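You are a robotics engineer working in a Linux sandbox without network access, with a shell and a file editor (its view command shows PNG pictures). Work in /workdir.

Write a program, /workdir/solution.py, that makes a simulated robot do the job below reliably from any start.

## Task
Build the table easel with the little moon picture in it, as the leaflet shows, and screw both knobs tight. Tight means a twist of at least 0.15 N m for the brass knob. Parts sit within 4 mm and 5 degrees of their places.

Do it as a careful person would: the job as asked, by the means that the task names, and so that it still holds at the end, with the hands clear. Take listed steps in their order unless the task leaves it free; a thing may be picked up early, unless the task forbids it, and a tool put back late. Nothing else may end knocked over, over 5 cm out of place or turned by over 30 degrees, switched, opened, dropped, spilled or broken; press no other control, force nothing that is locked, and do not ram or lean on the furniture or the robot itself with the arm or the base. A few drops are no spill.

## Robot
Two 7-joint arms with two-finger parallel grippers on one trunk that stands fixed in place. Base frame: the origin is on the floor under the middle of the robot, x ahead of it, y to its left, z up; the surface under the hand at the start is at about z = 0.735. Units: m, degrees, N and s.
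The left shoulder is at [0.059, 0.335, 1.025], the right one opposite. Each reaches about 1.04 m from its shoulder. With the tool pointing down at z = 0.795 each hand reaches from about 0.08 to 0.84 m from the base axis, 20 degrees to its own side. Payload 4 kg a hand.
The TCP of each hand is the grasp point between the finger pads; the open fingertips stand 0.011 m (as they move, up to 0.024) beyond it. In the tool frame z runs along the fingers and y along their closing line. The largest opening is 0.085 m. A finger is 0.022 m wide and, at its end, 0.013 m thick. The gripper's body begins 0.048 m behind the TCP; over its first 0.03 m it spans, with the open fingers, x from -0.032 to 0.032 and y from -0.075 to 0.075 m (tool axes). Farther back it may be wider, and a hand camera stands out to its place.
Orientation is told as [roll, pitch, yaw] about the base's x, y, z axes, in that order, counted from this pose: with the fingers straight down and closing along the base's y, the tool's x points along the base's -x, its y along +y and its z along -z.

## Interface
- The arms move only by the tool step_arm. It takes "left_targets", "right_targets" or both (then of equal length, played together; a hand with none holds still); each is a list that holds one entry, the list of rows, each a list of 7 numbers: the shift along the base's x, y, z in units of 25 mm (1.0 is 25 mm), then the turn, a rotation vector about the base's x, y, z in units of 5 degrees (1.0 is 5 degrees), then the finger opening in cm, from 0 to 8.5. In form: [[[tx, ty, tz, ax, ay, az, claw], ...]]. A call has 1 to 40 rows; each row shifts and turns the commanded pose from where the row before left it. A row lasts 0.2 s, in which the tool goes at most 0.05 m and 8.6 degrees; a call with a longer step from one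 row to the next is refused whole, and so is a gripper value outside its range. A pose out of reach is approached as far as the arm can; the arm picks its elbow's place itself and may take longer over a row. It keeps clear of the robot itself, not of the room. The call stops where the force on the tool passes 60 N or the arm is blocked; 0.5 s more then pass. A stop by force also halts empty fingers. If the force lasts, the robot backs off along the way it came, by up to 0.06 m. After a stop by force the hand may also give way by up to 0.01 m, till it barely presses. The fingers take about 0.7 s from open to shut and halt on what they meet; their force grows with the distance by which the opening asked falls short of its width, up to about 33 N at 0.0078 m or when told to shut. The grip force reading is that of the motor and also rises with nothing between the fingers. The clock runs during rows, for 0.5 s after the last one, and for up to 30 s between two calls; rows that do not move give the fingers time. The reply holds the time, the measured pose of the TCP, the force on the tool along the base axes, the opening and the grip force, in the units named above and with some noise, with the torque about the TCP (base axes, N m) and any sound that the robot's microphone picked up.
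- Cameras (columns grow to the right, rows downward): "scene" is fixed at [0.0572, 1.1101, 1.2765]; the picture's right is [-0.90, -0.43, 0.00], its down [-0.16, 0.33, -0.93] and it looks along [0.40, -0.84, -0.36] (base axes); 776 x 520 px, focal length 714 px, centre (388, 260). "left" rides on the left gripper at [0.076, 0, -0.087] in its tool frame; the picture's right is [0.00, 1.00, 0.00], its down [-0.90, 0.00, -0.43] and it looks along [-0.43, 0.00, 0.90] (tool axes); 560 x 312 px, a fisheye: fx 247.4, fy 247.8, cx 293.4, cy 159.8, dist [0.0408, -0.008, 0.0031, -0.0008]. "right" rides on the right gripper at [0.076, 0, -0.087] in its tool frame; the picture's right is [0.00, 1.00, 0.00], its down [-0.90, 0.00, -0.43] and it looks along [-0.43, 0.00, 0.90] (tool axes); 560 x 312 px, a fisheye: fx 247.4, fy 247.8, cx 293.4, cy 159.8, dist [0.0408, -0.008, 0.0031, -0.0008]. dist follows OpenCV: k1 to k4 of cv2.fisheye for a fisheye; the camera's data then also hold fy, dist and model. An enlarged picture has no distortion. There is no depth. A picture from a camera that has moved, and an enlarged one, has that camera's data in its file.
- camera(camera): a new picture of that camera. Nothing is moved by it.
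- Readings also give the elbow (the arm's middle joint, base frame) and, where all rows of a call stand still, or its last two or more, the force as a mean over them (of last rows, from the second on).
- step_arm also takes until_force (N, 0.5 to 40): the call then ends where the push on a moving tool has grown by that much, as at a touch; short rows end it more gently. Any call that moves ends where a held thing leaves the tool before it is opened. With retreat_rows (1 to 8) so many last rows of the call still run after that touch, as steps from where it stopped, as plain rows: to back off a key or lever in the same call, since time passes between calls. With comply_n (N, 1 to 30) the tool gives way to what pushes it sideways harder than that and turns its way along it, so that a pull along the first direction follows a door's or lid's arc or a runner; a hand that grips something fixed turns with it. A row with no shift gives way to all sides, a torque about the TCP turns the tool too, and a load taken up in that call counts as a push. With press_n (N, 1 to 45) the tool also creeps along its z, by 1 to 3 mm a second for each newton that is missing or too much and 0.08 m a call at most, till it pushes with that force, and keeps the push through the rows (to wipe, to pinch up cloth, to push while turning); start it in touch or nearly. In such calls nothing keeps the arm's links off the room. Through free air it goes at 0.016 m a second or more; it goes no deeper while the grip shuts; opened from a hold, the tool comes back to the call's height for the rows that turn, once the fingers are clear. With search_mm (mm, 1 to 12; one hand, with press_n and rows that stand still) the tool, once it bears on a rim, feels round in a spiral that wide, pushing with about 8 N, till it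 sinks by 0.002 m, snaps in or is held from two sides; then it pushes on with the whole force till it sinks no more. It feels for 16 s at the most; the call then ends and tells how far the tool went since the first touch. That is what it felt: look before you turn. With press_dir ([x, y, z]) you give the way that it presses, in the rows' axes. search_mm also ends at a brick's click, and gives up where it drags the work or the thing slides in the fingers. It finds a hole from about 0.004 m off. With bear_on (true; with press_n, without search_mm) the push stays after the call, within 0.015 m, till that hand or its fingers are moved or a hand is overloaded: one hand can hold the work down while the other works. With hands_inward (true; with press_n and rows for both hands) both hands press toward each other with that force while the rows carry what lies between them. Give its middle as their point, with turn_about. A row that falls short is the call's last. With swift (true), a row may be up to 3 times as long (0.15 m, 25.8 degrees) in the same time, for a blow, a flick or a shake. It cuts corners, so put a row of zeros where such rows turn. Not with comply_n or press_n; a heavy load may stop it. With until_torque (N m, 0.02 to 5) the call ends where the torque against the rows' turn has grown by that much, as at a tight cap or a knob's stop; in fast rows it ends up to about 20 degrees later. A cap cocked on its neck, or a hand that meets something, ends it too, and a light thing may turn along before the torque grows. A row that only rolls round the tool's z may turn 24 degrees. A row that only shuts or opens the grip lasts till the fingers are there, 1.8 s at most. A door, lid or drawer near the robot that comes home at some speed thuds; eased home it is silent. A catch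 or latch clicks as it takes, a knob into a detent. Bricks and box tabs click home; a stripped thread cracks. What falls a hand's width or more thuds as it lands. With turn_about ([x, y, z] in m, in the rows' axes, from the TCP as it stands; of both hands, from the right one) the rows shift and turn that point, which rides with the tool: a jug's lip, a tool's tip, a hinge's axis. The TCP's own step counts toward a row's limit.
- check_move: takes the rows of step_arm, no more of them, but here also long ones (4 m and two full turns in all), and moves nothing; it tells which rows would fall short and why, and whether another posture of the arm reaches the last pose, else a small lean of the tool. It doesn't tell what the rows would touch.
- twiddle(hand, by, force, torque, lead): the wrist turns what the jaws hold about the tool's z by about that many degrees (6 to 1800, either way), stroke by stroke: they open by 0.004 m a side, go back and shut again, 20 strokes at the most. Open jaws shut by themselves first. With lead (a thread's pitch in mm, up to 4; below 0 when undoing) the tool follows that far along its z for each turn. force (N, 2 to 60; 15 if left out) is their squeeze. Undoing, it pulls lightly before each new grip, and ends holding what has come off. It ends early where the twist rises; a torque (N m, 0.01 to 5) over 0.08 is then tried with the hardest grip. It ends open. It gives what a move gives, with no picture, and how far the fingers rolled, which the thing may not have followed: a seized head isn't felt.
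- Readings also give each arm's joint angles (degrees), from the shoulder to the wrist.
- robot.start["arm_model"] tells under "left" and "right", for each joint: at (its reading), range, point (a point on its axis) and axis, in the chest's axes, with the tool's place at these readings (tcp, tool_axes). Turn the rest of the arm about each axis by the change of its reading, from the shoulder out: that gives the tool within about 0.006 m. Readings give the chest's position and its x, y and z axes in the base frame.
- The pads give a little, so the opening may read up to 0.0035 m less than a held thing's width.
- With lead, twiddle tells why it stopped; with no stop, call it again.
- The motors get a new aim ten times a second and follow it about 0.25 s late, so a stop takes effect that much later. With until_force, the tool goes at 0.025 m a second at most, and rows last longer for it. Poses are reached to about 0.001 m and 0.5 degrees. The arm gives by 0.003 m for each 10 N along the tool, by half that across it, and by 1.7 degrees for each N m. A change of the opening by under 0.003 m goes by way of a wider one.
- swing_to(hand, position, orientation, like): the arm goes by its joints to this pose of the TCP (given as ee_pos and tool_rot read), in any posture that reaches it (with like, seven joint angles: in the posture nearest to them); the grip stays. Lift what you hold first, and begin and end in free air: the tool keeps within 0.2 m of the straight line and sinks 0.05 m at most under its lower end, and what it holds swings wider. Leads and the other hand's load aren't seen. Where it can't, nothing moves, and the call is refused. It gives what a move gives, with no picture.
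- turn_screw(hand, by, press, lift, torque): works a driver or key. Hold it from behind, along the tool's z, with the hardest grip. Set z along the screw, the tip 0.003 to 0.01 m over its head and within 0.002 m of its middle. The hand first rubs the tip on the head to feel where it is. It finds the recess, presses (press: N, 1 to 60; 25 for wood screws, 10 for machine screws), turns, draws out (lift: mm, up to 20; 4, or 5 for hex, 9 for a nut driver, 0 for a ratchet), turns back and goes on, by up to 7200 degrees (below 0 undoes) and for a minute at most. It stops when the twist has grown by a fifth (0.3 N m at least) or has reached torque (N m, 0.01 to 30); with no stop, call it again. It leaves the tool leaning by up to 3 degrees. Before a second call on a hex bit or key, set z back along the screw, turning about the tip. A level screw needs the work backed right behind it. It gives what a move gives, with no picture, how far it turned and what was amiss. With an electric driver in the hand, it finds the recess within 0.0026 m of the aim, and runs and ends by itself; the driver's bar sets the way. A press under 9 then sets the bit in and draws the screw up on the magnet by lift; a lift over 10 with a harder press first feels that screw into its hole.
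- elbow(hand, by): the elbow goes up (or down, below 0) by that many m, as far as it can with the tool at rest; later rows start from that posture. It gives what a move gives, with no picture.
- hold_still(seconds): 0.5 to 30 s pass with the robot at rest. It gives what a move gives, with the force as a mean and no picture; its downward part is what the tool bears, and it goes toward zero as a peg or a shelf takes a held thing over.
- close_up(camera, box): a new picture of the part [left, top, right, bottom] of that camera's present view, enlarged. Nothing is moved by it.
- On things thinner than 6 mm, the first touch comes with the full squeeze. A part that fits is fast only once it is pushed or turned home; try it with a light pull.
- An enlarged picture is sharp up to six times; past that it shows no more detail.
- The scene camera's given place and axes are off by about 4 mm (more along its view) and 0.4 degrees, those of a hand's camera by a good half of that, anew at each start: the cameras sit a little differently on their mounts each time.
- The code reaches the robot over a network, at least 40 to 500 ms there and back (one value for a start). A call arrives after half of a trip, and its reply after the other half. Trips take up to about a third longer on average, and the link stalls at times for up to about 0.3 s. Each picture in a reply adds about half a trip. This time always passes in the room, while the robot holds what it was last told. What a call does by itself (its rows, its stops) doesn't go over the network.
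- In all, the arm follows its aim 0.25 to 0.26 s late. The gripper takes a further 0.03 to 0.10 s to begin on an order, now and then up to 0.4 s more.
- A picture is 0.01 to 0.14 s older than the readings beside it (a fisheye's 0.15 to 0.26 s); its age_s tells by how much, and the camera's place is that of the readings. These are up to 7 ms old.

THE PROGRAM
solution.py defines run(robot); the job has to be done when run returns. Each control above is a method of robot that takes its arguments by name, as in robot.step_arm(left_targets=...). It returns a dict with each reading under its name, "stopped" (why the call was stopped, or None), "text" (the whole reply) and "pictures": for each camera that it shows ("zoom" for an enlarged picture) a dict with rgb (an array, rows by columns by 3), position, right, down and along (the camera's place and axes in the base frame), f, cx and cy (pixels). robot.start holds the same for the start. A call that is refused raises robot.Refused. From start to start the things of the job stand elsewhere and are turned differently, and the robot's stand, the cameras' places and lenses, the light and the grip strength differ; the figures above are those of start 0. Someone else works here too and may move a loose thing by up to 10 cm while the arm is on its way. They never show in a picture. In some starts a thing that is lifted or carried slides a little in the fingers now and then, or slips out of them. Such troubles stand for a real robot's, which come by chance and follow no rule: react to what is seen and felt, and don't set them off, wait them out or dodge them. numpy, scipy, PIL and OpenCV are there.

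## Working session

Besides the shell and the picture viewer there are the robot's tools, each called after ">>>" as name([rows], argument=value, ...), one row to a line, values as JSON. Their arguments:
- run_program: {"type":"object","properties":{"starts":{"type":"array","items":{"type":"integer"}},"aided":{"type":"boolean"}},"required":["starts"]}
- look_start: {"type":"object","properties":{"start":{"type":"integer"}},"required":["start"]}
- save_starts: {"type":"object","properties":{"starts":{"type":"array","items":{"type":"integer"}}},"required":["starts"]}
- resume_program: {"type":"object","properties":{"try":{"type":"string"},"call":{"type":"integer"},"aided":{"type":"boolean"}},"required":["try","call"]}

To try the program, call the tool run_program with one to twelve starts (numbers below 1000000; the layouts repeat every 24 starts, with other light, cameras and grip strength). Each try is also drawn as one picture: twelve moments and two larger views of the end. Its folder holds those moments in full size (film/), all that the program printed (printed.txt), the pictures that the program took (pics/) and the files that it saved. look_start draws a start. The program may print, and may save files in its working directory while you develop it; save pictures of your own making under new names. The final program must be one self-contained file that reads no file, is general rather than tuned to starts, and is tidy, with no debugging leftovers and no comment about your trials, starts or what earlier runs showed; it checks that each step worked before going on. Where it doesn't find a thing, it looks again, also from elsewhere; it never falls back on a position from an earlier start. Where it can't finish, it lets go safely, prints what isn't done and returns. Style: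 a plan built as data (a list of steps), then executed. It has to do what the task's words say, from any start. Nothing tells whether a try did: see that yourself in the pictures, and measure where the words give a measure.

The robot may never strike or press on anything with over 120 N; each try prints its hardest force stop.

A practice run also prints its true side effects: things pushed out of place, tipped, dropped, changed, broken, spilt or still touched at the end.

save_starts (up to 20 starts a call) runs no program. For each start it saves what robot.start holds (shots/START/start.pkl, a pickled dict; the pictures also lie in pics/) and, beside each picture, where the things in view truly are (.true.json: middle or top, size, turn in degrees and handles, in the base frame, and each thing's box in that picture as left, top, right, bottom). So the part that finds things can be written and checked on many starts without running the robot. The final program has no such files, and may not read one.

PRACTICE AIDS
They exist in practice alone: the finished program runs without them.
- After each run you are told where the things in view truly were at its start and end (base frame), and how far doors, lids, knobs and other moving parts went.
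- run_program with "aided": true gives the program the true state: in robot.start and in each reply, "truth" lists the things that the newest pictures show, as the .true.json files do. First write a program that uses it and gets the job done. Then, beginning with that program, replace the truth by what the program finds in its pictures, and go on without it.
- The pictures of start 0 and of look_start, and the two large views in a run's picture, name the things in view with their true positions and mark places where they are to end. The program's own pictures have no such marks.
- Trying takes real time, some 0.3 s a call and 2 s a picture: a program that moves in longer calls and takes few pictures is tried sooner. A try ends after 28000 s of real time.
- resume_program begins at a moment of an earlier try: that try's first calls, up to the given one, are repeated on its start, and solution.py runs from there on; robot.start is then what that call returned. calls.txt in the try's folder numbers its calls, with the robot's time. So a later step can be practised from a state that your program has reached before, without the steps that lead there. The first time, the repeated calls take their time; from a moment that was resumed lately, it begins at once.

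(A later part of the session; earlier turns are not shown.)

```bash
cd /workdir; cat src/80_plan.py src/70_mounting.py
```

```text
# ---------------------------------------------------------------- the steps

def attempt(action, *arguments):
    try:
        action(*arguments)
    except (Trouble, ArithmeticError, LookupError, ValueError, cv2.error) as trouble:
        print(f'  {trouble}')


def next_move(work, subject, choose):
    """The move that `choose` finds; if there is none, one that clears the way for it."""
    move = choose() or choose_clearing(work, subject, choose)
    if not move:
        for arm in work.arms:
            work.lower_elbow(arm)
        move = choose() or choose_clearing(work, subject, choose)
    if not move:
        raise Trouble(f'there is no way to move the {subject.shape.name}')
    return move


def place_base(work):
    """Turn and shift the base to where the arms can build on it."""
    review(work)
    base = work.one(BASE)
    yaw = heading(base.pose[:3, 0])
    turns = [wrap(90 - yaw), 0, wrap(-90 - yaw)]
    carry(work, next_move(work, base, lambda: choose_shift(work, base, lambda: workable(work, 0.015), turns)))


def mount(work, shape):
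    """Put one loose part of a kind in its place, or make a move that prepares for it."""
    def loose():
        return sorted((part for part in work.all(shape) if part.place is None), key=lambda part: part.middle[0])

    def choose():
        return first(way(work, part) for way in (choose_mounting, choose_staging) for part in loose())

    count = len(loose())
    review(work)
    if len(loose()) < count:
        return
    move = next_move(work, loose()[0], choose)
    if move.place is None:
        carry(work, move)
    else:
        pick_up(work, move)
        Insertion(work, move).carry_out()


def screw_tight(work):
    """Take hold of a knob that sits loosely on its stud, and screw it tight."""
    review(work)
    base, knob = work.one(BASE), next(part for part in work.all(KNOB) if part.place is not None and not part.tight)
    ways_to_hold = holds(work, knob, MOUNTING_GRIPS[KNOB], 0.0)
    if not ways_to_hold:
        raise Trouble('the knob is out of reach')
    arm, grip = ways_to_hold[0].arm, ways_to_hold[0].grip
    work.aim(arm, [knob, base], 0.3, (30, 45), like=knob.pose @ grip.pose)
    if not see_easel(work, [work.picture(arm, [base])], ON_TABLE):
        base.lost = True
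        raise Trouble('the easel is no longer where it was')
    work.go(arm, knob.pose @ grip.pose @ STAND_OFF)
    see_easel(work, [work.picture(arm, [base])], NUDGED)
    work.set_claw(arm, 0.045)
    in_base = SEAT @ knob.place
    try:
        work.settle(arm, knob.pose @ grip.pose @ shift(z=-0.03))
        if work.feel(arm, knob.pose @ grip.pose, 6) > 3 * MM:
            raise Trouble('the fingers do not get round the knob')
        run_down(work, arm, base.pose @ in_base @ grip.pose)
    finally:
        open_and_leave(work, arm, 0.045)
    work.refit(base, [work.picture(arm, [base])], pivot=frame(knob.middle), nudges=TURNED_ALONG, windows=MEDIUM)
    if not confirm(work, arm, knob, in_base, []):
        raise Trouble('the knob does not sit down on the bar')
    knob.tight = True


def return_holder(work):
    review(work)
    holder = work.one(HOLDER)
    sites = [shift(-nearer) @ work.holder_home for nearer in (0, 0.012, 0.024)]
    carry(work, next_move(work, holder, lambda: first(choose_carry(work, holder, site) for site in sites)))


def lower_and_let_go(work, arm):
    """Lower the held part till it rests on something, and open the fingers."""
    work.feel(arm, shift(z=TABLE_Z - arm.pose[2, 3]) @ arm.pose, 3)
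    release(work, arm, work.held(arm).origin[2])


def clear_hands(work):
    """Put down whatever is held and park both hands."""
    for arm in work.arms:
        for way_down in (put_back, lower_and_let_go):
            if work.held(arm):
                attempt(way_down, work, arm)
        if arm.park is not None:
            attempt(work.park, arm)


# ---------------------------------------------------------------- the plan

def in_place(shape, count):
    return lambda work: sum(part.place is not None for part in work.all(shape)) >= count


def knobs_tight(count):
    return lambda work: sum(part.tight for part in work.parts) >= count


def parts_are_found(work):
    return len(work.parts) > len(KIT)


def base_is_set(work):
    return parts_are_found(work) and (work.mounted(work.one(BASE)) or workable(work, 0.008))


def holder_is_home(work):
    home = work.holder_home
    return home is None or all(holder.carrier is None and distance(holder.pose, home) < 0.035
                               and angle_between(holder.pose, home) < 18 for holder in work.all(HOLDER))


Step = namedtuple('Step', 'words action arguments done')
MOST_TRIES = 12
PLAN = [
    Step('find the table', find_table, (), lambda work: len(work.leaflet.poses) > 0),
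    Step('find the parts', find_parts, (), parts_are_found),
    Step('set the base within reach', place_base, (), base_is_set),
    Step('put in the first mast', mount, (MAST,), in_place(MAST, 1)),
    Step('put in the second mast', mount, (MAST,), in_place(MAST, 2)),
    Step('slide the ledge down the masts', mount, (LEDGE,), in_place(LEDGE, 1)),
    Step('stand the picture on the ledge', mount, (PICTURE,), in_place(PICTURE, 1)),
    Step('put the top bar on the studs', mount, (BAR,), in_place(BAR, 1)),
    Step('put the first knob on its stud', mount, (KNOB,), in_place(KNOB, 1)),
    Step('screw the first knob tight', screw_tight, (), knobs_tight(1)),
    Step('put the second knob on its stud', mount, (KNOB,), in_place(KNOB, 2)),
    Step('screw the second knob tight', screw_tight, (), knobs_tight(2)),
    Step('put the picture holder back', return_holder, (), holder_is_home),
]


def run(robot):
    """Work at the first step of the plan that is not done, till all are or one has been tried too often."""
    work, tries = Workplace(robot), Counter()
    while (step := first(step for step in PLAN if not step.done(work))) and tries[step.words] < MOST_TRIES:
        print(step.words)
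        tries[step.words] += 1
        attempt(step.action, work, *step.arguments)
    clear_hands(work)
    if step:
        print('not done:', '; '.join(later.words for later in PLAN[PLAN.index(step):]
                                     if later is step or not later.done(work)))
# ---------------------------------------------------------------- mounting

Fitting = namedtuple('Fitting', 'shape places settling turns way entry rise')
SAG = shift(z=-SOCKET_DEPTH / 2) @ spin(X, -0.65) @ shift(z=SOCKET_DEPTH / 2)
SHOULDER = MAST_LENGTH - SOCKET_DEPTH
THREAD = 0.005
FITTINGS = {fitting.shape: fitting for fitting in (
    Fitting(MAST, [shift(x, 0, -SOCKET_DEPTH) for x in MAST_X], SAG, (0, 90, 180, 270),
            [(0, 0, 0.075), (0, 0, 0.048)], SOCKET_DEPTH, 0.04),
    Fitting(LEDGE, [shift(y=0.0008)], np.eye(4), [0], [(0, 0, 0.175), (0, 0, 0.157)], SHOULDER, 0.04),
    Fitting(PICTURE, [SAG @ shift(0, -0.015, PLATE)], shift(y=0.0005), [0],
            [(0, -0.03, 0.04), (0, -0.005, 0.02)], 0.006, 0.045),
    Fitting(BAR, [SAG @ shift(z=SHOULDER - 0.006)], shift(y=0.0008), [0],
            [(0, 0, 0.06), (0, 0, 0.038)], STUD_LENGTH, 0.04),
    Fitting(KNOB, [SAG @ shift(x, 0, SHOULDER + PLATE) for x in MAST_X], shift(z=THREAD), ALL_ROUND,
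            [(0, 0, 0.045), (0, 0, 0.022)], STUD_LENGTH - PLATE, 0.04),
)}


def targets(fitting, base_pose, place):
    return [base_pose @ SEAT @ place @ spin(Z, turn) for turn in fitting.turns]


def workable(work, spare):
    """Whether, with the base where it is, each part can be brought to its place with so much reach to spare."""
    base_pose = work.one(BASE).pose
    built = BASE.boxes.at(base_pose)

    def can_put(arm, fitting, place):
        standing = work.room + built + (work.one(PICTURE).boxes() if fitting.shape in (MAST, LEDGE) else Boxes())
        puts = ((grip, placing(target, grip, fitting.way)) for grip in MOUNTING_GRIPS[fitting.shape]
                for target in targets(fitting, base_pose, place))
        return any(min(map(arm.slack, poses)) > spare and room_to_open(arm, grip, poses, standing)
                   for grip, poses in puts)

    for fitting in FITTINGS.values():
        spots = [part.middle for part in work.all(fitting.shape)]
        arms = [arm for arm in work.arms if all(arm.slack(frame(spot) @ DOWN) > 0.02 for spot in spots)]
        arms = arms or [work.arm_at(np.mean(spots, axis=0)[1])]
        for place in far_first(fitting.places, base_pose, arms[0]):
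            if not any(can_put(arm, fitting, place) for arm in arms):
                return False
            built += fitting.shape.boxes.at(base_pose @ SEAT @ place)
    return True


def far_first(places, base_pose, arm):
    return sorted(places, key=lambda place: -distance(base_pose @ place, frame(arm.shoulder)))


def choose_mounting(work, part):
    """A move that takes a loose part to a free place on the easel, or None."""
    base, fitting = work.one(BASE), FITTINGS[part.shape]
    ways_to_hold = holds(work, part, MOUNTING_GRIPS[part.shape], fitting.rise)
    return first(choose_move(work, part, ways_to_hold, targets(fitting, base.pose, place), fitting.way, place)
                 for place in far_first(free_places(work, part.shape), base.pose, work.arm_at(part.middle[1])))


def choose_staging(work, part):
    """A move that rights a part, or sets it, or the holder with it, where it can be mounted from; or None."""
    def suits():
        handy = work.arm_at(part.middle[1]).slack(frame(part.middle + 0.08 * Z) @ DOWN) > 0.015
        return handy and choose_mounting(work, part)

    if part.shape.laid(part.pose)[0]:
        return choose_righting(work, part)
    return choose_shift(work, part.carrier or part, suits)


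def see_easel(work, views, spread):
    return work.refit(work.one(BASE), views, spread, windows=COARSE if spread is ON_TABLE else MEDIUM)


def sits(work, part, in_base, views):
    """Whether the views show a part at this pose on the easel."""
    base = work.one(BASE)
    work.refit(base, views, (4, 4, 0.05, 0.02, 0.02, 3), windows=COARSE[1:])
    target, tilt = base.pose @ in_base, 0.02 if part.shape is KNOB else 2
    pose = best_fit(part.shape, [target, part.pose], views, work.screens(part), 1.0,
                    spread=(2, 2, 3, tilt, tilt, tilt), pivot=target @ frame(part.shape.middle), windows=MEDIUM)
    return pose is not None and part.shape.near(pose, target, 3.5 * MM, 4)


class Insertion:
    """A held part on its way into its place, with the other hand's camera watching."""

    def __init__(self, work, move):
        self.work, self.fitting, self.move = work, FITTINGS[move.part.shape], move
        self.arm, self.part, self.watcher, self.base = move.arm, move.part, work.other(move.arm), work.one(BASE)
        self.in_base = inverse(self.base.pose) @ move.target
        self.settled = SEAT @ self.fitting.settling @ inverse(SEAT) @ self.in_base

    def tool_at(self, *offset):
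        """The tool's pose that holds the part at an offset from its place."""
        return self.base.pose @ self.in_base @ shift(*offset) @ inverse(self.part.local)

    @property
    def height(self):
        """How high the part is over its place."""
        return (inverse(self.base.pose @ self.in_base) @ self.part.pose)[2, 3]

    def tool_over(self, height):
        """The tool's pose after a straight move along the way in, till the part is so high over its place."""
        up = self.move.target[:3, 2]
        return shift(*up * (height - self.height + (self.arm.pose - self.arm.aim)[:3, 3] @ up)) @ self.arm.aim

    def watch(self, merit=None):
        """A picture of the part and the easel; with a merit, from a new place that is good by it."""
        subjects = [self.part, self.base]
        if merit:
            put = self.base.pose @ self.in_base @ self.move.grip.pose
            swept = Boxes.join(hand_boxes(OPEN).at(pose) for pose in (put, put @ STAND_OFF))
            self.work.aim(self.watcher, subjects, 0.33, (35, 50, 65), merit, keep_off=swept, aside=0.12)
        return self.work.picture(self.watcher, subjects)

    def watch_across(self, view):
        return self.watch(lambda sight: -1.5 * abs(sight @ view.pose[:3, 2]))

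    def line_up(self):
        """Bring the part just over its place, measuring the easel and how the part sits in the fingers."""
        work, arm, part = self.work, self.arm, self.part
        watched = self.watch(lambda sight: 0.5 * abs(sight @ arm.pose[:3, 1]))
        self.measure([work.picture(arm, [part]), watched], ON_TABLE)
        work.settle(arm, self.tool_at(*self.fitting.way[0]))
        work.settle(arm, self.tool_at(*self.fitting.way[1]))
        views = [work.picture(arm, [part]), self.watch()]
        self.measure(views + [self.watch_across(views[-1])], NUDGED)
        work.settle(arm, self.tool_at(0, 0, self.fitting.way[1][2]))

    def measure(self, views, spread):
        """Fit the easel and the held part; where one is not plain to see, look from elsewhere."""
        for again in (True, True, False):
            self.base.lost = not see_easel(self.work, views, spread)
            if not self.base.lost and self.measure_grip(views):
                return
            if again:
                views = [views[0], *views[2:], self.watch_across(views[-1])]
        raise Trouble(f'the {(self.base if self.base.lost else self.part).shape.name} is not plain to see')

    def measure_grip(self, views):
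        """Fit the held part; it is to be gripped anew if it has slid so far that it cannot go in like that."""
        work, arm, part, grip = self.work, self.arm, self.part, self.move.grip
        before, seen = part.local, find_in_hand(work, arm, views[:1] if part.shape is KNOB else views)
        if not part.shape.near(part.local, inverse(grip.pose), 3 * MM, 7):
            poses = placing(self.base.pose @ self.in_base, grip._replace(pose=inverse(part.local)), self.fitting.way)
            if part.shape is KNOB or not room_to_open(arm, grip, poses, work.obstacles(arm)):
                raise Trouble(f'the {part.shape.name} has slid in the fingers')
        if part.shape is KNOB:
            part.local = before
            work.refit(part, views, (2, 0.4, 0.5, 0.02, 0.02, 0.02), arm.pose, windows=FINE)
        return seen or part.shape is KNOB

    def press(self, path, force, **options):
        self.work.drive(self.arm, path, press_n=force, press_dir=(-self.move.target[:3, 2]).tolist(), **options)

    def ease_in(self):
        """Feel round for the way in where the part has caught on a rim; True if it then sank.

        Only a mast is held firmly enough for the robot's own search; the others are rocked to and fro, lightly.
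        """
        arm, axes, sunk = self.arm, self.arm.aim[:3, :3], max(self.height - 0.012, 0.003)
        if self.part.shape is MAST:
            self.press([arm.aim], 10, rest=2, search_mm=3)
            if self.height < sunk:
                self.work.drive(arm, glide(arm.aim, frame(arm.aim[:3, 3], axes), angle=1.5))
        for radius in (1.2, 1.8, 2.4) * (self.part.shape is not MAST):
            if self.height > sunk:
                ring = [apply(frame(axes=self.move.target[:3, :3]) @ spin(Z, angle), radius * MM * X)
                        for angle in range(0, 361, 45)]
                self.press([shift(*offset) @ arm.aim for offset in ring] + [arm.aim], 3)
        return self.height < sunk

    def push_home(self):
        """Slide the part down to its place; True once it is there."""
        entry = self.fitting.entry
        stages = (entry + 0.003, 4, 0.005), (max(entry - 0.006, 0.002), 2.5, 0.0006), (0.002, 6, 0.004), (0.002, 6, 0.004)
        for height, force, pace in stages:
            if self.height > height + 2 * MM and self.work.feel(self.arm, self.tool_over(height), force, pace) > MM:
                if not self.ease_in():
                    return False
        if self.height < 5 * MM:
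            self.press([self.arm.aim], 10, rest=7)
        return abs(self.height) < 5 * MM

    def start_thread(self):
        """Set the knob on its stud and give it a first turn; True if it went on."""
        work, arm, entry = self.work, self.arm, self.fitting.entry
        work.park(self.watcher)
        roll(work, arm, -STROKE - arm.wrist, until_torque=0.3)
        above = apply(self.base.pose @ self.in_base, (entry + 0.003) * Z)
        work.settle(arm, shift(*above - self.part.pose[:3, 3]) @ arm.pose)
        if work.feel(arm, self.tool_over(0), 3, pace=0.0007) > entry - 0.002:
            work.drive(arm, [arm.aim], rest=2, press_n=8, search_mm=3)
        if self.height > entry - MM:
            return False
        work.drive(arm, [arm.aim @ shift(z=0.8 * MM)])
        roll(work, arm, STROKE - arm.wrist, until_torque=0.1)
        return True

    def carry_out(self):
        work, arm, part = self.work, self.arm, self.part
        work.go(arm, self.tool_at(*self.fitting.way[0]))
        for _ in range(3):
            self.line_up()
            if self.start_thread() if part.shape is KNOB else self.push_home():
                break
            work.settle(arm, self.tool_over(self.fitting.way[1][2]))
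            work.settle(arm, self.tool_at(*self.fitting.way[0]))
        else:
            raise Trouble(f'the {part.shape.name} does not go in')
        release(work, arm, self.move.grip, self.base)
        if not confirm(work, arm, part, self.settled, [self.watch()] if part.shape is not KNOB else []):
            part.put(part.pose, None)
            part.lost = True
            raise Trouble(f'the {part.shape.name} does not sit in its place')
        part.place = self.move.place


def confirm(work, arm, part, in_base, views):
    """Whether a part that the hand has just let go of sits on the easel, seen from several places if need be."""
    base = work.one(BASE)
    for leans in (None, (45, 60), (25,)):
        if leans:
            work.aim(arm, [part, base], 0.3, leans, lambda sight: -abs(sight @ views[-1].pose[:3, 2]))
        views = views + [work.picture(arm, [part, base])]
        if sits(work, part, in_base, views):
            part.local = in_base
            return True
    return False


# ---------------------------------------------------------------- the knobs

STROKE = 145
STEADYING = 7
TIGHT, TIGHT_ENOUGH = 0.23, 0.185
TURNED_ALONG = [spin(Z, -angle) for angle in range(0, 48, 4)]


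def roll(work, arm, angle, pace=10, **options):
    """Turn the hand about its own axis; returns why it was stopped, if it was."""
    angles = np.linspace(0, angle, 2 + int(abs(angle) / pace))[1:]
    return work.drive(arm, [arm.aim @ spin(Z, a) for a in angles], rest=0, **options)


def regrip(work, arm, seated, wrist):
    """Let go of the knob, turn the last joint back to an angle and grip again, well above the bar."""
    work.drive(arm, [arm.pose], rest=0)
    work.set_claw(arm, 0.036)
    if arm.has_sunk(arm.joints):
        work.order(arm, 'elbow', arm.aim, hand=arm.name, by=0.4)
    work.settle(arm, arm.pose @ shift(z=(inverse(arm.pose) @ seated)[2, 3] - 0.004))
    if arm.wrist > wrist + 20:
        roll(work, arm, wrist - arm.wrist, until_torque=0.3)
    work.set_claw(arm, 0.0)
    if arm.width < 0.02:
        raise Trouble('the knob is not between the fingers')


def tighten(work, arm, seated):
    """Turn a knob on in small steps, reading the twist after each; True once it is tight.

    The hand presses on the knob meanwhile, so that the easel does not turn along.
    """
    for _ in range(4):
        regrip(work, arm, seated, 0)
        work.drive(arm, [arm.aim], rest=5, press_n=STEADYING)
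        twists = [0.0] * 4
        while (inverse(arm.pose) @ seated)[2, 3] > 0 and arm.wrist < 120:
            roll(work, arm, 8 if np.mean(twists[-2:]) < 0.08 else 3, press_n=STEADYING)
            twists.append(-arm.torque @ arm.pose[:3, 2])
            if np.mean(twists[-3:]) > TIGHT or np.mean(twists[-4:]) > TIGHT_ENOUGH:
                return True
        if len(twists) > 10 and np.mean(twists[-4:]) < 0.07:
            break
    return False


def run_down(work, arm, seated):
    """Turn a knob down its thread, more slowly toward its end, and then tight."""
    for stroke in range(1, 19):
        regrip(work, arm, seated, -STROKE)
        if roll(work, arm, STROKE - arm.wrist, 10 if stroke < 7 else 5, until_torque=0.08) or stroke % 9 == 0:
            if tighten(work, arm, seated):
                return
    raise Trouble('the knob does not come tight')
```

```bash
cd /workdir; cat src/50_handling.py
```

```text
# ---------------------------------------------------------------- grips and carrying

Grip = namedtuple('Grip', 'pose width cost')
Hold = namedtuple('Hold', 'cost arm grip rise')
Move = namedtuple('Move', 'arm part grip rise target way place')
STAND_OFF = shift(z=-0.06)
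LIFT = 0.012
GENTLE = 0.007
IN_HAND = (2, 0.8, 2, 0.5, 2, 0.5)
SMALL_SLIPS = [shift(x * MM, 0, z * MM) @ spin(Y, turn) for x, z, turn in (
    (0, 0, 0), (8, 0, 0), (-8, 0, 0), (0, 7, 0), (0, 0, 8), (0, 0, -8))]
WIDE_SLIPS = [shift(x * MM, 0, z * MM) @ about(0.015 * Z, spin(Y, turn))
              for turn in (0, 9, -9, 18, -18, 27, -27, 36, -36) for x in (0, 8, -8, 16, -16) for z in (0, 7, 14)]


def pinches(floor, width, spots, turns, leans, low=0.002, beyond=0.007):
    """Grips in a part's frame. The fingertips end `low` over a floor frame, around a spot (x, y, cost) of it.

    At turn 0 they close along the floor's y, with the camera toward -x; a lean above 0 raises the camera.
    Leaning fingers reach up to `beyond` past the spot.
    """
    grips = []
    for (x, y, cost), turn, (rank, lean) in itertools.product(spots, turns, enumerate(leans)):
        tip = shift(-np.clip(lean * 0.0003, -beyond, beyond), 0, low + 0.011 * abs(np.sin(np.radians(lean))))
        pose = floor @ shift(x, y) @ spin(Z, turn) @ tip @ spin(Y, lean) @ DOWN @ shift(z=-fingertip(width))
        grips.append(Grip(pose, width, cost + 0.1 * rank))
    return grips


def slat_grips(*sections):
    """Grips across a slat, whichever way up it lies; a section is (roll, middle, floor, width), in mm."""
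    return [grip for roll, y, z, width in sections
            for grip in pinches(spin(X, roll) @ shift(0, y * MM, z * MM), width * MM, MIDDLE, BOTH_WAYS,
                                (0, 15, -15, 30, -30, 45, 58))]


def knob_grips():
    """Grips for a knob that stands or lies, and slanting ones that turn it from the one way to the other."""
    on_side, on_dome = (inverse(rest) for _, rest in KNOB.rests[1:])
    grips = pinches(np.eye(4), KNOB_WIDTH, CENTRE, ALL_ROUND, (0, 20, -20, 35, -35, 50))
    grips += pinches(on_dome, KNOB_WIDTH, CENTRE, ALL_ROUND, (0,))
    for turn in ALL_ROUND:
        grips += pinches(spin(Z, turn) @ on_side, KNOB_WIDTH, [(0.006, 0, 0)], BOTH_WAYS, (0,))
    for floor, (leans, beyond) in itertools.product((shift(z=-KNOB_DROP), on_dome),
                                                    (((55, 62), 0.005), ((-35, -28), 0.002))):
        grips += pinches(floor, KNOB_WIDTH, [(0, 0, 0.3)], ALL_ROUND, leans, beyond=beyond)
    return grips


BOTH_WAYS = (0, 180)
KNOB_WIDTH, KNOB_DROP = 0.0255, 0.004
CENTRE = [(0, 0, 0)]
MIDDLE = [(0, 0, 0), (0.02, 0, 0.2), (-0.02, 0, 0.2)]
ALONG_MAST = [(0.1, 0, 0), (0.085, 0, 0.15), (0.12, 0, 0.15), (0.14, 0, 0.4), (0.07, 0, 0.5)]
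MOUNTING_GRIPS = {
    MAST: pinches(inverse(MAST.rest), 0.014, ALONG_MAST, [180], (-25, -12, 0, 10))
    + pinches(inverse(MAST.rest), 0.014, ALONG_MAST, [0], (25, 12, 0, 40, -10)),
    LEDGE: pinches(shift(0, -0.0265, PLATE), 0.005, CENTRE, BOTH_WAYS, (0,), low=0.0006),
    PICTURE: pinches(shift(z=0.086), 0.015, MIDDLE, BOTH_WAYS, (0, 15, -15)),
    BAR: pinches(shift(y=-0.0075), 0.043, MIDDLE, BOTH_WAYS, (0, 15, -15, 30, -30)),
    KNOB: pinches(np.eye(4), KNOB_WIDTH, CENTRE, ALL_ROUND, (0,)),
}
SHIFTING_GRIPS = {
    BASE: pinches(SEAT @ shift(z=-0.027), 0.034, CENTRE, BOTH_WAYS, (0, 20, -20)),
    MAST: pinches(inverse(MAST.rest), 0.014, [(0.085, 0, 0), (0.05, 0, 0.3), (0.12, 0, 0.3), (0.02, 0, 0.6)],
                  BOTH_WAYS, (0, 25, -25)),
    LEDGE: slat_grips((0, -7.5, 0, 43), (180, 7.5, -9, 43), (-90, -6, -8, 12), (90, 9, 7, 18)),
    PICTURE: MOUNTING_GRIPS[PICTURE],
    HOLDER: (pinches(np.eye(4), 0.08, [(0, -0.029, 0)], [-90], (50, 60))
             + pinches(np.eye(4), 0.08, [(0, -0.029, 0.1)], [90], (-30, -22, -38))),
    BAR: slat_grips((0, -7.5, 0, 43), (180, 7.5, -18, 43), (-90, -9, -8, 18), (90, 9, 7, 18)),
    KNOB: knob_grips(),
}


def picking(part_pose, grip, rise):
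    pick = part_pose @ grip.pose
    return [pick @ STAND_OFF, pick, *(change @ pick for change in rise)]


def placing(target, grip, way):
    put = target @ grip.pose
    return [target @ shift(*offset) @ grip.pose for offset in way] + [put, put @ STAND_OFF]


def room_to_open(arm, grip, poses, obstacles):
    """How wide the fingers have room to open at all of these poses; 0 if there is no room or no reach."""
    if all(arm.strain(pose) < np.inf for pose in poses):
        for opening in (min(OPEN, grip.width + 0.018), min(OPEN, grip.width + 0.008)):
            hand = hand_boxes(opening) + finger_boxes(grip.width)
            if all(hand.at(pose).gap(obstacles, 0.01) > 0.4 * MM for pose in poses):
                return opening
    return 0


def lifting(work, part, height):
    """The changes of pose by which a part is taken up; one that has caught on the easel is levelled and drawn off."""
    if caught_at(work, part.shape, part.pose) is None:
        return [shift(z=height if part.carrier or part.shape.lies_flat(part.pose) else 0.04)]
    seat, axis = work.one(BASE).pose @ SEAT, part.pose[:3, 2]
    up = seat[:3, 2]
    level = shift(*up * MAST_X[1] * np.linalg.norm(cross(axis, up))) @ about(part.middle, tipping(axis, up))
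    fitting = FITTINGS[part.shape]
    rest = fitting.places[0][2, 3] + fitting.way[0][2] - (inverse(seat) @ level @ part.pose)[2, 3]
    return [level, shift(*up * max(rest, LIFT)) @ level]


def holds(work, part, grips, height=LIFT):
    """The ways to take hold of a part and lift it, the best first; none if something lies on it."""
    load, rise, found = work.load(part), lifting(work, part, height), []
    if part.carrier is None and len(rise) == 1 and load.at(shift(z=0.008) @ part.pose).gap(work.solids(part)) < -2 * MM:
        return found
    for arm in work.arms:
        obstacles = work.obstacles(arm, part)
        for grip in grips:
            picks = picking(part.pose, grip, rise)
            opening = room_to_open(arm, grip, picks, obstacles)
            if opening and hand_boxes(opening).at(grip.pose).gap(load) > 0:
                cost = (grip.cost + 0.3 * (opening < min(OPEN, grip.width + 0.01)) + max(map(arm.strain, picks))
                        + distance(arm.pose, picks[1]) + angle_between(arm.pose, picks[1]) / 900)
                found.append(Hold(cost, arm, grip, rise))
    return sorted(found, key=lambda hold: hold.cost)


def choose_move(work, part, ways_to_hold, targets, way, place=None, suits=lambda target: True):
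    """The easiest way to carry a part to one of the targets, rehearsed from end to end, or None."""
    obstacles, options = {arm: work.obstacles(arm, part) for arm in work.arms}, []
    for (cost, arm, grip, rise), target in itertools.product(ways_to_hold, targets):
        cost += max(map(arm.strain, placing(target, grip, way))) + angle_between(part.pose, target) / 400
        if cost < np.inf:
            options.append((cost, Move(arm, part, grip, rise, target, way, place)))
    roomy = (move for _, move in sorted(options, key=lambda option: option[0])
             if room_to_open(move.arm, move.grip, placing(move.target, move.grip, way), obstacles[move.arm]))
    return first(move for move in itertools.islice(roomy, 16)
                 if suits(move.target) and rehearse_move(move, work.load(part), obstacles[move.arm]))


def rehearse_move(move, load, obstacles):
    arm, hand = move.arm, hand_boxes(move.grip.width)
    picks, puts = picking(move.part.pose, move.grip, move.rise), placing(move.target, move.grip, move.way)

    def straight(joints, poses):
        path = [pose for a, b in zip(poses, poses[1:]) for pose in glide(a, b)]
        return rehearse(arm, joints, path, hand, obstacles, 0)

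    found = route(arm, arm.pose, arm.joints, picks[0], hand_boxes(OPEN), obstacles + load.at(move.part.pose))
    joints = found and straight(found[1], picks)
    laden = hand + load.at(inverse(move.grip.pose))
    found = joints is not None and route(arm, picks[-1], joints, puts[0], laden, obstacles)
    return bool(found) and straight(found[1], puts) is not None


def free_sites(work, part, stance, turns):
    """Poses on the table where a part would rest clear of everything; near, roomy ones in easy reach first."""
    load, others = work.load(part), work.solids(part) + work.room.at(shift(z=-0.02))
    if work.holder_home is not None and part.shape is not HOLDER:
        others += HOLDER.boxes.at(work.holder_home)
    here, options, taken = apply(stance, part.shape.middle) * (1, 1, 0) + TABLE_Z * Z, [], []
    spots = table_grid(((work.edge + 0.03, work.edge + 0.32), (-0.4, 0.45)), 0.02, 0).reshape(-1, 3)
    for spot, (rank, turn) in itertools.product(spots, enumerate(turns)):
        pose = frame(spot) @ spin(Z, turn) @ frame(-here) @ stance
        gap = load.at(pose).gap(others, 0.06)
        if gap > 0.007 and load.at(pose).corners()[..., 0].min() > work.edge + 0.012:
            slack = work.arm_at(spot[1]).slack(frame(spot + 0.12 * Z) @ DOWN)
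            cost = np.linalg.norm(spot - here) + 0.1 * rank / len(turns) - 1.5 * gap + 4 * max(0.0, 0.03 - slack)
            options.append((cost, pose))
    for _, pose in sorted(options, key=lambda option: option[0]):
        if all(distance(pose, other) > 0.025 or angle_between(pose, other) > 10 for other in (part.pose, *taken)):
            taken.append(pose)
            yield pose


def choose_carry(work, part, site, ways_to_hold=None):
    """A move that stands a loose part at a site on the table, or None."""
    ways_to_hold = ways_to_hold or holds(work, part, SHIFTING_GRIPS[part.shape])
    return choose_move(work, part, ways_to_hold, [site], [LIFT * site[2, :3]])


def choose_shift(work, part, suits, turns=None):
    """A move that stands a loose part at some free site where `suits()` holds, or None."""
    def suitable(site):
        with part.supposed_at(site):
            return suits()

    turns = turns or ([0, 15, -15] if part.shape is HOLDER else [0, 45, -45, 90, -90, 180])
    ways_to_hold = holds(work, part, SHIFTING_GRIPS[part.shape])
    sites = free_sites(work, part, part.shape.laid(part.pose)[1], turns) if ways_to_hold else ()
    sites = filter(suitable, itertools.islice(sites, 100))
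    return first(choose_carry(work, part, site, ways_to_hold) for site in itertools.islice(sites, 12))


def tumbles(work, part):
    """The ways to hold a part and turn it a quarter nearer to its usual rest, each with the pose that it then has."""
    turns = part.shape.laid(part.pose)[0]
    for hold, quarter in itertools.product(holds(work, part, SHIFTING_GRIPS[part.shape]), (90, -90)):
        fewer, stance = part.shape.laid(part.pose @ hold.grip.pose @ spin(Y, quarter) @ inverse(hold.grip.pose))
        if fewer < turns and (stance @ hold.grip.pose)[2, 2] < -0.4:
            yield hold, shift(z=KNOB_DROP * (part.shape is KNOB and not fewer)) @ stance


def choose_righting(work, part):
    """A move that brings a part which has fallen over nearer to its usual rest, or None."""
    def leads_on(site):
        with part.supposed_at(site):
            return part.shape.laid(site)[0] == 0 or first(tumbles(work, part))

    def tumble(hold, stance):
        sites = list(itertools.islice(free_sites(work, part, stance, ALL_ROUND), 240))
        return choose_move(work, part, [hold], sites, [LIFT * stance[2, :3]], suits=leads_on)

    return (first(itertools.starmap(tumble, itertools.islice(tumbles(work, part), 8)))
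            or choose_shift(work, part, lambda: first(tumbles(work, part))))


def make_room(work, wanted, bystanders):
    """A move that takes one of these parts out of the way of a wanted move; that move itself if none is in its way."""
    arm, load = wanted.arm, work.load(wanted.part)
    poses = picking(wanted.part.pose, wanted.grip, wanted.rise) + placing(wanted.target, wanted.grip, wanted.way)
    needed = Boxes.join(hand_boxes(OPEN).at(pose) for pose in poses) + load.at(wanted.target)

    def spares(part):
        with work.without([other for other in bystanders if other is not part]):
            obstacles = work.obstacles(arm, wanted.part)
        return (work.load(part).at(part.pose).gap(load.at(wanted.target)) > 0.007
                and room_to_open(arm, wanted.grip, poses, obstacles) and rehearse_move(wanted, load, obstacles))

    in_the_way = [part for part in bystanders if not spares(part)]
    return first(choose_shift(work, part, lambda: part.boxes().gap(needed) > 0.025 and spares(part))
                 for part in in_the_way) if in_the_way else wanted


def choose_clearing(work, subject, choose):
    """A move that sets aside a part which keeps `choose` from finding a move for the subject, or None."""
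    bystanders = sorted((part for part in work.loose() if not subject.rides(part)),
                        key=lambda part: part.boxes().gap(subject.boxes(), 0.3) + 0.2 * (part.shape is HOLDER))
    for count in range(1, len(bystanders) + 1):
        with work.without(bystanders[:count]):
            wanted = choose()
        if wanted:
            return make_room(work, wanted, bystanders[:count])
    return None


def check_loose(work, part, views, spread):
    """Fit a part that is about to be gripped; it counts as lost if it is not about where it was."""
    picture = work.one(PICTURE)
    if part is picture:
        seen = work.refit(part, views, (6, 6, 0.3, 3, 0.1, 4), part.pose, windows=COARSE[1:])
    else:
        seen = work.refit(part, views, spread, windows=MEDIUM)
    if not seen and picture.carrier is part and work.refit(picture, views, spread, windows=MEDIUM):
        find_holder(work, views)
    elif not seen:
        part.lost = True
        raise Trouble(f'the {part.shape.name} is no longer where it was')


def find_in_hand(work, arm, views):
    """Measure how the held part sits in the fingers, also if it has slid far; 0 if that is not plain to see."""
    part = work.held(arm)
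    share = work.refit(part, views, IN_HAND, arm.pose, SMALL_SLIPS, MEDIUM)
    return share if share > 0.7 else work.refit(part, views, IN_HAND, arm.pose, WIDE_SLIPS, MEDIUM) or share


def gripped_elsewhere(work, arm):
    """Whether a picture shows plainly that the fingers have closed on another stretch of a long part than was meant."""
    def evidence(slide):
        pose = fit(shape, part.pose @ frame(slide * shape.lengthwise), views, screens, IN_HAND, arm.pose, MEDIUM)
        return support(shape, pose, views, screens, 0.8)[0]

    part = work.held(arm)
    if part.shape not in (MAST, LEDGE, PICTURE, BAR):
        return False
    shape, views, screens = work.whole(part), [work.picture(arm, [part])], work.screens(part)
    return max(evidence(side * step / 100) for side in (-1, 1) for step in range(2, 10)) > 2 * max(evidence(0), 4) + 3


def pick_up(work, move):
    """Look at the part from near by, grip it and lift it."""
    arm, part, grip = move.arm, move.part, move.grip
    riders = [other for other in work.parts if other.rides(part)]
    work.aim(arm, riders, 0.26, (10, 25, 40), like=part.pose @ grip.pose)
    check_loose(work, part, [work.picture(arm, riders)], (6, 6, 0.05, 0.02, 0.02, 4))
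    work.go(arm, part.pose @ grip.pose @ STAND_OFF)
    check_loose(work, part, [work.picture(arm, riders)], (1.5, 1.5, 0.05, 0.02, 0.02, 0.7))
    if part.shape is HOLDER and work.holder_home is None:
        work.holder_home = part.pose
    pick = part.pose @ grip.pose
    opening = room_to_open(arm, grip, [pick], work.obstacles(arm, part))
    if not opening:
        raise Trouble(f'there is no room to grip the {part.shape.name}')
    work.set_claw(arm, opening)
    work.settle(arm, pick @ shift(z=-0.035))
    blocked = work.feel(arm, pick, 6) > 3 * MM
    if not blocked:
        work.set_claw(arm, GENTLE if part.shape is PICTURE else 0.0)
    miss = (inverse(arm.pose) @ pick)[:3, 3] * (1, 0, 1)
    part.origin = part.pose, part.carrier, grip
    part.put(arm.pose @ frame(miss) @ inverse(grip.pose), arm)
    if blocked or not 0.6 * grip.width < arm.width < grip.width + 2 * MM or gripped_elsewhere(work, arm):
        part.put(*part.origin[:2])
        part.lost = True
        open_and_leave(work, arm, opening)
        raise Trouble(f'the fingers did not close on the {part.shape.name} as they should')
    work.gripped[arm] = arm.width
    stops = [arm.aim, *(change @ arm.aim for change in move.rise)]
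    work.drive(arm, [pose for a, b in zip(stops, stops[1:]) for pose in glide(a, b, step=0.012, angle=1.5)], rest=0)


def open_and_leave(work, arm, opening):
    """Ease off, open the fingers and draw the hand back."""
    work.drive(arm, [arm.pose], rest=0)
    work.set_claw(arm, opening)
    work.drive(arm, glide(arm.aim, arm.aim @ STAND_OFF, step=0.015))


def release(work, arm, grip, carrier=None):
    opening = room_to_open(arm, grip, [arm.pose], work.obstacles(arm)) or min(OPEN, grip.width + 0.008)
    work.let_go(arm, carrier)
    open_and_leave(work, arm, opening)


def set_down(work, arm, grip, site, height=LIFT, carrier=None):
    """Stand the held part at a site, coming from so high above it and allowing for how it sits in the fingers."""
    part = work.held(arm)
    held_as, hover = part.local, shift(z=height) @ site
    work.go(arm, hover @ inverse(held_as))
    find_in_hand(work, arm, [work.picture(arm, [part])])
    if part.shape.near(part.local, held_as, 3 * MM, 2.5):
        part.local = held_as
    elif found := work.way(arm, hover @ inverse(part.local)):
        work.travel(arm, found[0])
    put = shift(z=-height) @ arm.aim
    if not work.feel(arm, shift(z=0.005) @ put, 3):
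        work.feel(arm, shift(z=-0.003) @ put, 2, pace=0.001)
    release(work, arm, grip, carrier)
    part.pose = site if carrier else part.shape.laid(site)[1]


def put_back(work, arm):
    """Return the held part to where it was taken from; if that is no free place on the table, to one that is."""
    part = work.held(arm)
    origin, carrier, grip = part.origin
    if part.shape is PICTURE:
        return set_down(work, arm, grip, origin, 0.04, carrier)
    stance, obstacles = part.shape.laid(origin)[1], work.obstacles(arm)
    free = part.shape.lies_flat(origin) and work.load(part).at(origin).gap(work.solids(part)) > -MM
    for site in itertools.chain([stance] * free, itertools.islice(free_sites(work, part, stance, ALL_ROUND), 240)):
        hover = shift(z=LIFT) @ site @ inverse(part.local)
        if room_to_open(arm, grip, [hover, hover @ STAND_OFF], obstacles) and work.way(arm, hover):
            return set_down(work, arm, grip, site)
    raise Trouble(f'there is no place to put the {part.shape.name} down')


def carry(work, move):
    pick_up(work, move)
    set_down(work, move.arm, move.grip, move.target)
```

```bash
cd /workdir; cat src/40_workplace.py
```

```text
# ---------------------------------------------------------------- the workplace

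WIDE = [143, 0, 443, 200]
MARGIN = 0.012


class Part:
    """A part of the job. Its pose is kept relative to what carries it: a hand, a part, or nothing."""

    def __init__(self, shape, pose, carrier=None):
        self.shape, self.place, self.origin, self.lost, self.tight = shape, None, None, False, False
        self.put(pose, carrier)

    def put(self, pose, carrier):
        self.carrier, self.local = carrier, inverse(carrier.pose) @ pose if carrier else pose

    @property
    def pose(self):
        return self.carrier.pose @ self.local if self.carrier else self.local

    @pose.setter
    def pose(self, pose):
        self.put(pose, self.carrier)

    @property
    def middle(self):
        return apply(self.pose, self.shape.middle)

    def boxes(self):
        return self.shape.boxes.at(self.pose)

    @contextmanager
    def supposed_at(self, pose):
        """Plan as if the part were at another pose."""
        real, self.pose = self.pose, pose
        try:
            yield
        finally:
            self.pose = real

    def rides(self, thing):
        return thing in (self, self.carrier) or (isinstance(self.carrier, Part) and self.carrier.rides(thing))


class Workplace:
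    """The robot, and what it knows of the table and the parts."""

    def __init__(self, robot):
        self.robot = robot
        self.arms = [Arm(name, robot.start) for name in ('left', 'right')]
        self.parts, self.views, self.gripped, self.holder_home = [], [], {}, None
        self.edge, self.leaflet, self.room = None, Boxes(), Boxes.spans((130, 1000, -900, 900, 0, 900))

    # What is where.

    def all(self, shape):
        return [part for part in self.parts if part.shape is shape]

    def one(self, shape):
        return self.all(shape)[0]

    def loose(self):
        """The parts that lie about on the table and could be set aside."""
        return [part for part in self.parts if part.carrier is None and part.shape not in (BASE, PICTURE)]

    @contextmanager
    def without(self, parts):
        """Plan as if these parts were not there."""
        everything = self.parts
        self.parts = [part for part in everything if not any(map(part.rides, parts))]
        try:
            yield
        finally:
            self.parts = everything

    def held(self, arm):
        return next((part for part in self.parts if part.carrier is arm), None)

    def arm_at(self, y):
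        return self.arms[0 if y >= 0 else 1]

    def other(self, arm):
        return self.arms[arm is self.arms[0]]

    def solids(self, *without):
        """The boxes of the parts, but for the given things and all that they carry."""
        return Boxes.join(part.boxes() for part in self.parts if not any(map(part.rides, without)))

    def load(self, thing):
        """The boxes of all the parts that move with a hand or a part, in its own frame."""
        return Boxes.join(part.boxes() for part in self.parts if part.rides(thing)).at(inverse(thing.pose))

    def obstacles(self, arm, *without):
        return self.room + self.other(arm).boxes() + self.solids(arm, *without)

    def mounted(self, part):
        return [other for other in self.parts if other.carrier is part and other.place is not None]

    def whole(self, part):
        """A part as it shows: with all that is mounted on it, or as thin as the fingers squeeze it."""
        if part.shape is PICTURE and part.carrier in self.arms:
            return picture_shape(part.carrier.width / MM, moon_radii=())
        riders = [(other.shape, other.local) for other in self.mounted(part)]
        return part.shape.carrying(riders) if riders else part.shape

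    def screens(self, part):
        """What may hide a part from a camera."""
        return Boxes.join(other.shape.inner.at(other.pose) for other in self.parts
                          if other not in (part, *self.mounted(part)) and not other.lost) + self.leaflet

    @property
    def area(self):
        return (self.edge - 0.01, self.edge + 0.44), (-0.66, 0.66)

    # Moving.

    def order(self, mover, control, aim=None, **arguments):
        """Call a control that moves an arm, take in the readings and notice what has left the fingers."""
        try:
            reply = getattr(self.robot, control)(**arguments)
        except self.robot.Refused as refusal:
            raise Trouble(f'the robot refused: {refusal}') from refusal
        for arm in self.arms:
            arm.read(reply)
        mover.arrived(None if reply['stopped'] else aim)
        for arm, width in list(self.gripped.items()):
            if arm.width < max(width - 3.5 * MM, width / 2) or 'left the tool' in (reply['stopped'] or ''):
                part = self.let_go(arm)
                part.pose, part.lost = part.origin[0], True
                self.set_claw(arm, min(OPEN, width + 0.008))
                raise Trouble(f'the {part.shape.name} slipped out of the fingers')
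        return reply

    def let_go(self, arm, carrier=None):
        part = self.held(arm)
        part.put(part.pose, carrier)
        self.gripped.pop(arm, None)
        return part

    def drive(self, arm, path, rest=1, **options):
        """Follow a path; returns why the arm was stopped, if it was."""
        path = path + path[-1:] * rest
        for leg in (path[k:k + 40] for k in range(0, len(path), 40)):
            aim = None if {'press_n', 'comply_n'} & set(options) else leg[-1]
            reply = self.order(arm, 'step_arm', aim, **{f'{arm.name}_targets': [arm.rows(leg)]}, **options)
            if reply['stopped']:
                return reply['stopped']
        return None

    def set_claw(self, arm, opening):
        if abs(opening - arm.claw) > 3 * MM:
            arm.claw = opening
            self.drive(arm, [arm.aim], rest=0)

    def settle(self, arm, goal, pace=0.015):
        """Go straight to a pose nearby, and again if the tool has come to rest too far from it."""
        for _ in range(4):
            if self.drive(arm, glide(arm.aim, goal, step=pace, angle=4)):
                raise Trouble(f'the {arm.name} arm was stopped')
            if distance(arm.pose, goal) < 1.2 * MM and angle_between(arm.pose, goal) < 0.45:
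                break

    def feel(self, arm, goal, force, pace=0.005, **options):
        """Shift toward a pose, without turning, till the push grows by `force`; returns the way that is left."""
        start, end = arm.aim[:3, 3], goal[:3, 3]
        path = np.linspace(start, end, 2 + int(np.linalg.norm(end - start) / pace))[1:]
        stopped = self.drive(arm, [frame(point, arm.aim[:3, :3]) for point in path], rest=0, until_force=force, **options)
        return (end - arm.pose[:3, 3]) @ unit(end - start) if stopped else 0.0

    def go(self, arm, goal):
        """Go to a pose by a clear way."""
        found = self.way(arm, goal)
        if found is None:
            raise Trouble(f'the {arm.name} arm has no clear way')
        self.travel(arm, found[0])

    def way(self, arm, goal):
        moving, obstacles = hand_boxes(arm.width) + self.load(arm), self.obstacles(arm)
        return route(arm, arm.aim, arm.joints, goal, moving, obstacles) or detour(arm, goal, moving, obstacles)

    def travel(self, arm, path):
        """Follow a free path, raising the elbow wherever it has sunk."""
        while path:
            track = itertools.accumulate(path, arm.step, initial=arm.joints)
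            count = next((k for k, joints in enumerate(track) if k and arm.has_sunk(joints)), None)
            leg, path = path[:count], path[count or len(path):]
            if self.drive(arm, leg) or distance(arm.pose, leg[-1]) > 0.012:
                raise Trouble(f'the {arm.name} arm did not get through')
            if count:
                self.order(arm, 'elbow', arm.aim, hand=arm.name, by=0.4)

    def rise(self, arm, height):
        """Draw a hand straight up to a height, gently, whatever the posture of its arm."""
        if height > arm.pose[2, 3]:
            self.feel(arm, arm.within_reach(shift(z=height - arm.pose[2, 3]) @ arm.pose), 8)
        if arm.pose[2, 3] < height - 0.04:
            raise Trouble(f'the {arm.name} arm cannot get clear')

    def park(self, arm):
        """Bring an empty hand to its place over the table, in the arm's usual posture."""
        def parked():
            return distance(arm.pose, arm.park) < 0.01 and angle_between(arm.pose, arm.park) < 3

        if not parked():
            found = self.way(arm, arm.park)
            if found:
                self.travel(arm, found[0])
            else:
                self.rise(arm, arm.park[2, 3] + 0.04)
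        self.set_claw(arm, OPEN)
        arm.stance = 0.0
        if not parked() or np.abs(arm.joints - arm.posture).max() > 30:
            turn = Rotation.from_matrix((arm.park @ DOWN)[:3, :3]).as_euler('xyz', degrees=True)
            self.order(arm, 'swing_to', hand=arm.name, position=arm.park[:3, 3].tolist(), orientation=turn.tolist(),
                       like=EASY_POSTURE.tolist())
            arm.posture = arm.joints

    def lower_elbow(self, arm):
        """Take the other stance, in which the wrist can reach poses that it cannot with the elbow high."""
        self.order(arm, 'elbow', arm.aim, hand=arm.name, by=-0.07)
        arm.stance = arm.droop(arm.joints)

    # Seeing.

    def picture(self, arm, subjects=()):
        """An enlarged picture of these parts, or a wide one."""
        box = WIDE
        if subjects:
            lens = self.robot.start['pictures'][arm.name]
            rays = unit(apply(inverse(arm.pose @ HAND_CAMERA), self.corners(subjects)))
            pixels = lens['f'] * unit(rays[:, :2]) * np.arccos(rays[:, 2:]) + (lens['cx'], lens['cy'])
            middle = ((pixels.max(0) + pixels.min(0)) / 2).clip((190, 45), (400, 265))
            half = (np.ptp(pixels, axis=0) / 2).clip(45, 150)
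            box = np.r_[middle - half, middle + half].clip(0, (560, 312, 560, 312)).astype(int).tolist()
        own, other = (HAND_BODY + finger_boxes(arm.width)).at(arm.pose), self.other(arm)
        blockers = own + (HAND_BODY + CAMERA_BODY + finger_boxes(other.width)).at(other.pose)
        zoom = self.robot.close_up(camera=arm.name, box=box)['pictures']['zoom']
        return View(zoom, arm.mount, blockers + other.link_boxes(other.joints))

    def corners(self, parts):
        return Boxes.join(self.whole(part).boxes.at(part.pose) for part in parts).grown(0.012).corners().reshape(-1, 3)

    def aim(self, arm, subjects, away, leans, merit=lambda sight: 0.0, like=None, keep_off=Boxes(), aside=-0.1):
        """Bring a camera to where it sees the parts well, if there is such a place; `merit` rates a line of sight."""
        corners = self.corners(subjects)
        target, like = (corners.max(0) + corners.min(0)) / 2, arm.pose if like is None else like
        shapes = [(self.whole(part), part.pose, self.screens(part) + self.other(arm).boxes()) for part in subjects]
        obstacles, options = self.obstacles(arm) + keep_off, []
        for lean, azimuth in itertools.product(leans, range(0, 360, 20)):
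            eye = (viewpoint(target, away, azimuth, lean, 0) @ HAND_CAMERA)[:3, 3]
            seen = [1 - screen.hide(apply(pose, shape.outline(apply(inverse(pose), eye))[0]), eye).mean()
                    for shape, pose, screen in shapes]
            worth = seen[0] + np.mean(seen) + merit(unit(target - eye))
            for yaw, more in itertools.product(range(0, 360, 30), (0, 0.07)):
                pose = viewpoint(target, away + more, azimuth, lean, yaw)
                if arm.side * (apply(pose, -WRIST_BACK * Z) - target)[1] > aside:
                    options.append((angle_between(pose, like) / 400 + arm.strain(pose) + 5 * more - worth, pose))
        hand = hand_boxes(OPEN)
        clear = (pose for cost, pose in sorted(options, key=lambda option: option[0])
                 if cost < np.inf and hand.at(pose).gap(obstacles) > 0.025)
        found = first(route(arm, arm.aim, arm.joints, pose, hand, obstacles) for pose in itertools.islice(clear, 60))
        if found:
            self.set_claw(arm, OPEN)
            self.travel(arm, found[0])

    def refit(self, part, views, spread=ON_TABLE, pivot=None, nudges=(np.eye(4),), windows=COARSE):
        """Correct a part's pose from the views; returns the share of its edges found, 0 if it is not about there."""
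        pivot = frame(part.middle) if pivot is None else pivot
        shape, screens, tolerance = self.whole(part), self.screens(part), 1.5 if self.mounted(part) else 0.8
        guesses = [pivot @ nudge @ inverse(pivot) @ part.pose for nudge in nudges]
        pose = best_fit(shape, guesses, views, screens, tolerance, spread=spread, pivot=pivot, windows=windows)
        if pose is None:
            return 0.0
        part.pose = pose
        return support(shape, pose, views, screens, tolerance)[1]


# ---------------------------------------------------------------- planning

def rehearse(arm, joints, path, moving, obstacles, margin, limits=EASY_JOINTS):
    """The joint angles at the end of a path, or None if the arm would not get through it clear."""
    for pose in path:
        if moving.at(pose).gap(obstacles, 0.02) < (margin if distance(pose, path[0]) < 0.04 else max(margin, -MM)):
            return None
    track = arm.follow(joints, path, limits)
    if track is None or any(arm.link_boxes(step).gap(obstacles, 0.02) < 0.005 for step in track[::-2]):
        return None
    return track[-1]


def margin_between(start, goal, moving, obstacles):
    """The clearance to keep on the way: the usual one, unless one end of the way has less."""
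    return min(MARGIN, *(moving.at(pose).gap(obstacles) - MM for pose in (start, goal)))


def route(arm, start, joints, goal, moving, obstacles):
    """A plain, clear path from one pose to another, with the joint angles at its end, or None."""
    def raised(pose, height):
        return arm.within_reach(shift(z=max(0.0, height - pose[2, 3])) @ pose)

    def upright(pose):
        return arm.within_reach(frame(pose[:3, 3], (spin(Z, swing_twist(pose)[1]) @ DOWN)[:3, :3]))

    if moving.at(goal).gap(obstacles) < 0 or arm.slack(goal) < 0:
        return None
    margin, top = margin_between(start, goal, moving, obstacles), max(start[2, 3], goal[2, 3])
    ways = [[goal]] + [[raised(start, top + more), raised(goal, top + more), goal] for more in (0, 0.022, 0.06, 0.12)]
    for height in (max(top + 0.05, 0.95), 1.1):
        up, over = raised(start, height), raised(goal, height)
        ways.append([up, upright(up), upright(over), over, goal])
    for long_way, way in itertools.product((False, True), ways):
        path = []
        for a, b in zip([start, *way], way):
            if distance(a, b) > MM or angle_between(a, b) > 0.5 or b is goal:
                path += path[-1:] + glide(a, b, long_way and abs(wrap(swing_twist(a)[1] - swing_twist(b)[1])) > 1)
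        end = rehearse(arm, joints, path, moving, obstacles, margin)
        if end is not None:
            return path, end
    return None


def detour(arm, goal, moving, obstacles, tries=500):
    """A clear path by way of random poses, using the joints' whole range; or None."""
    if moving.at(goal).gap(obstacles) < 0 or arm.slack(goal) < 0:
        return None
    dice, margin = np.random.default_rng(0), margin_between(arm.aim, goal, moving, obstacles)
    reached = [([arm.aim], arm.joints)]
    for _ in range(tries):
        path, joints = reached[int(len(reached) * dice.random() ** 2)]
        swing, twist = swing_twist(path[-1])
        axes = rodrigues(swing * dice.random() ** 0.5) @ (spin(Z, twist + dice.normal(0, 50)) @ DOWN)[:3, :3]
        around = (path[-1] if dice.random() < 0.7 else goal)[:3, 3]
        leg = glide(path[-1], frame(around + dice.normal((0, 0.02 * arm.side, 0.06), 0.06), axes))
        joints = rehearse(arm, joints, leg, moving, obstacles, margin, arm.limits)
        if joints is not None:
            reached.append((path + leg + leg[-1:], joints))
            for long_way in (False, True):
                rest = glide(leg[-1], goal, long_way)
                end = rehearse(arm, joints, rest, moving, obstacles, margin, arm.limits)
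                if end is not None:
                    return reached[-1][0][1:] + rest, end
    return None
```

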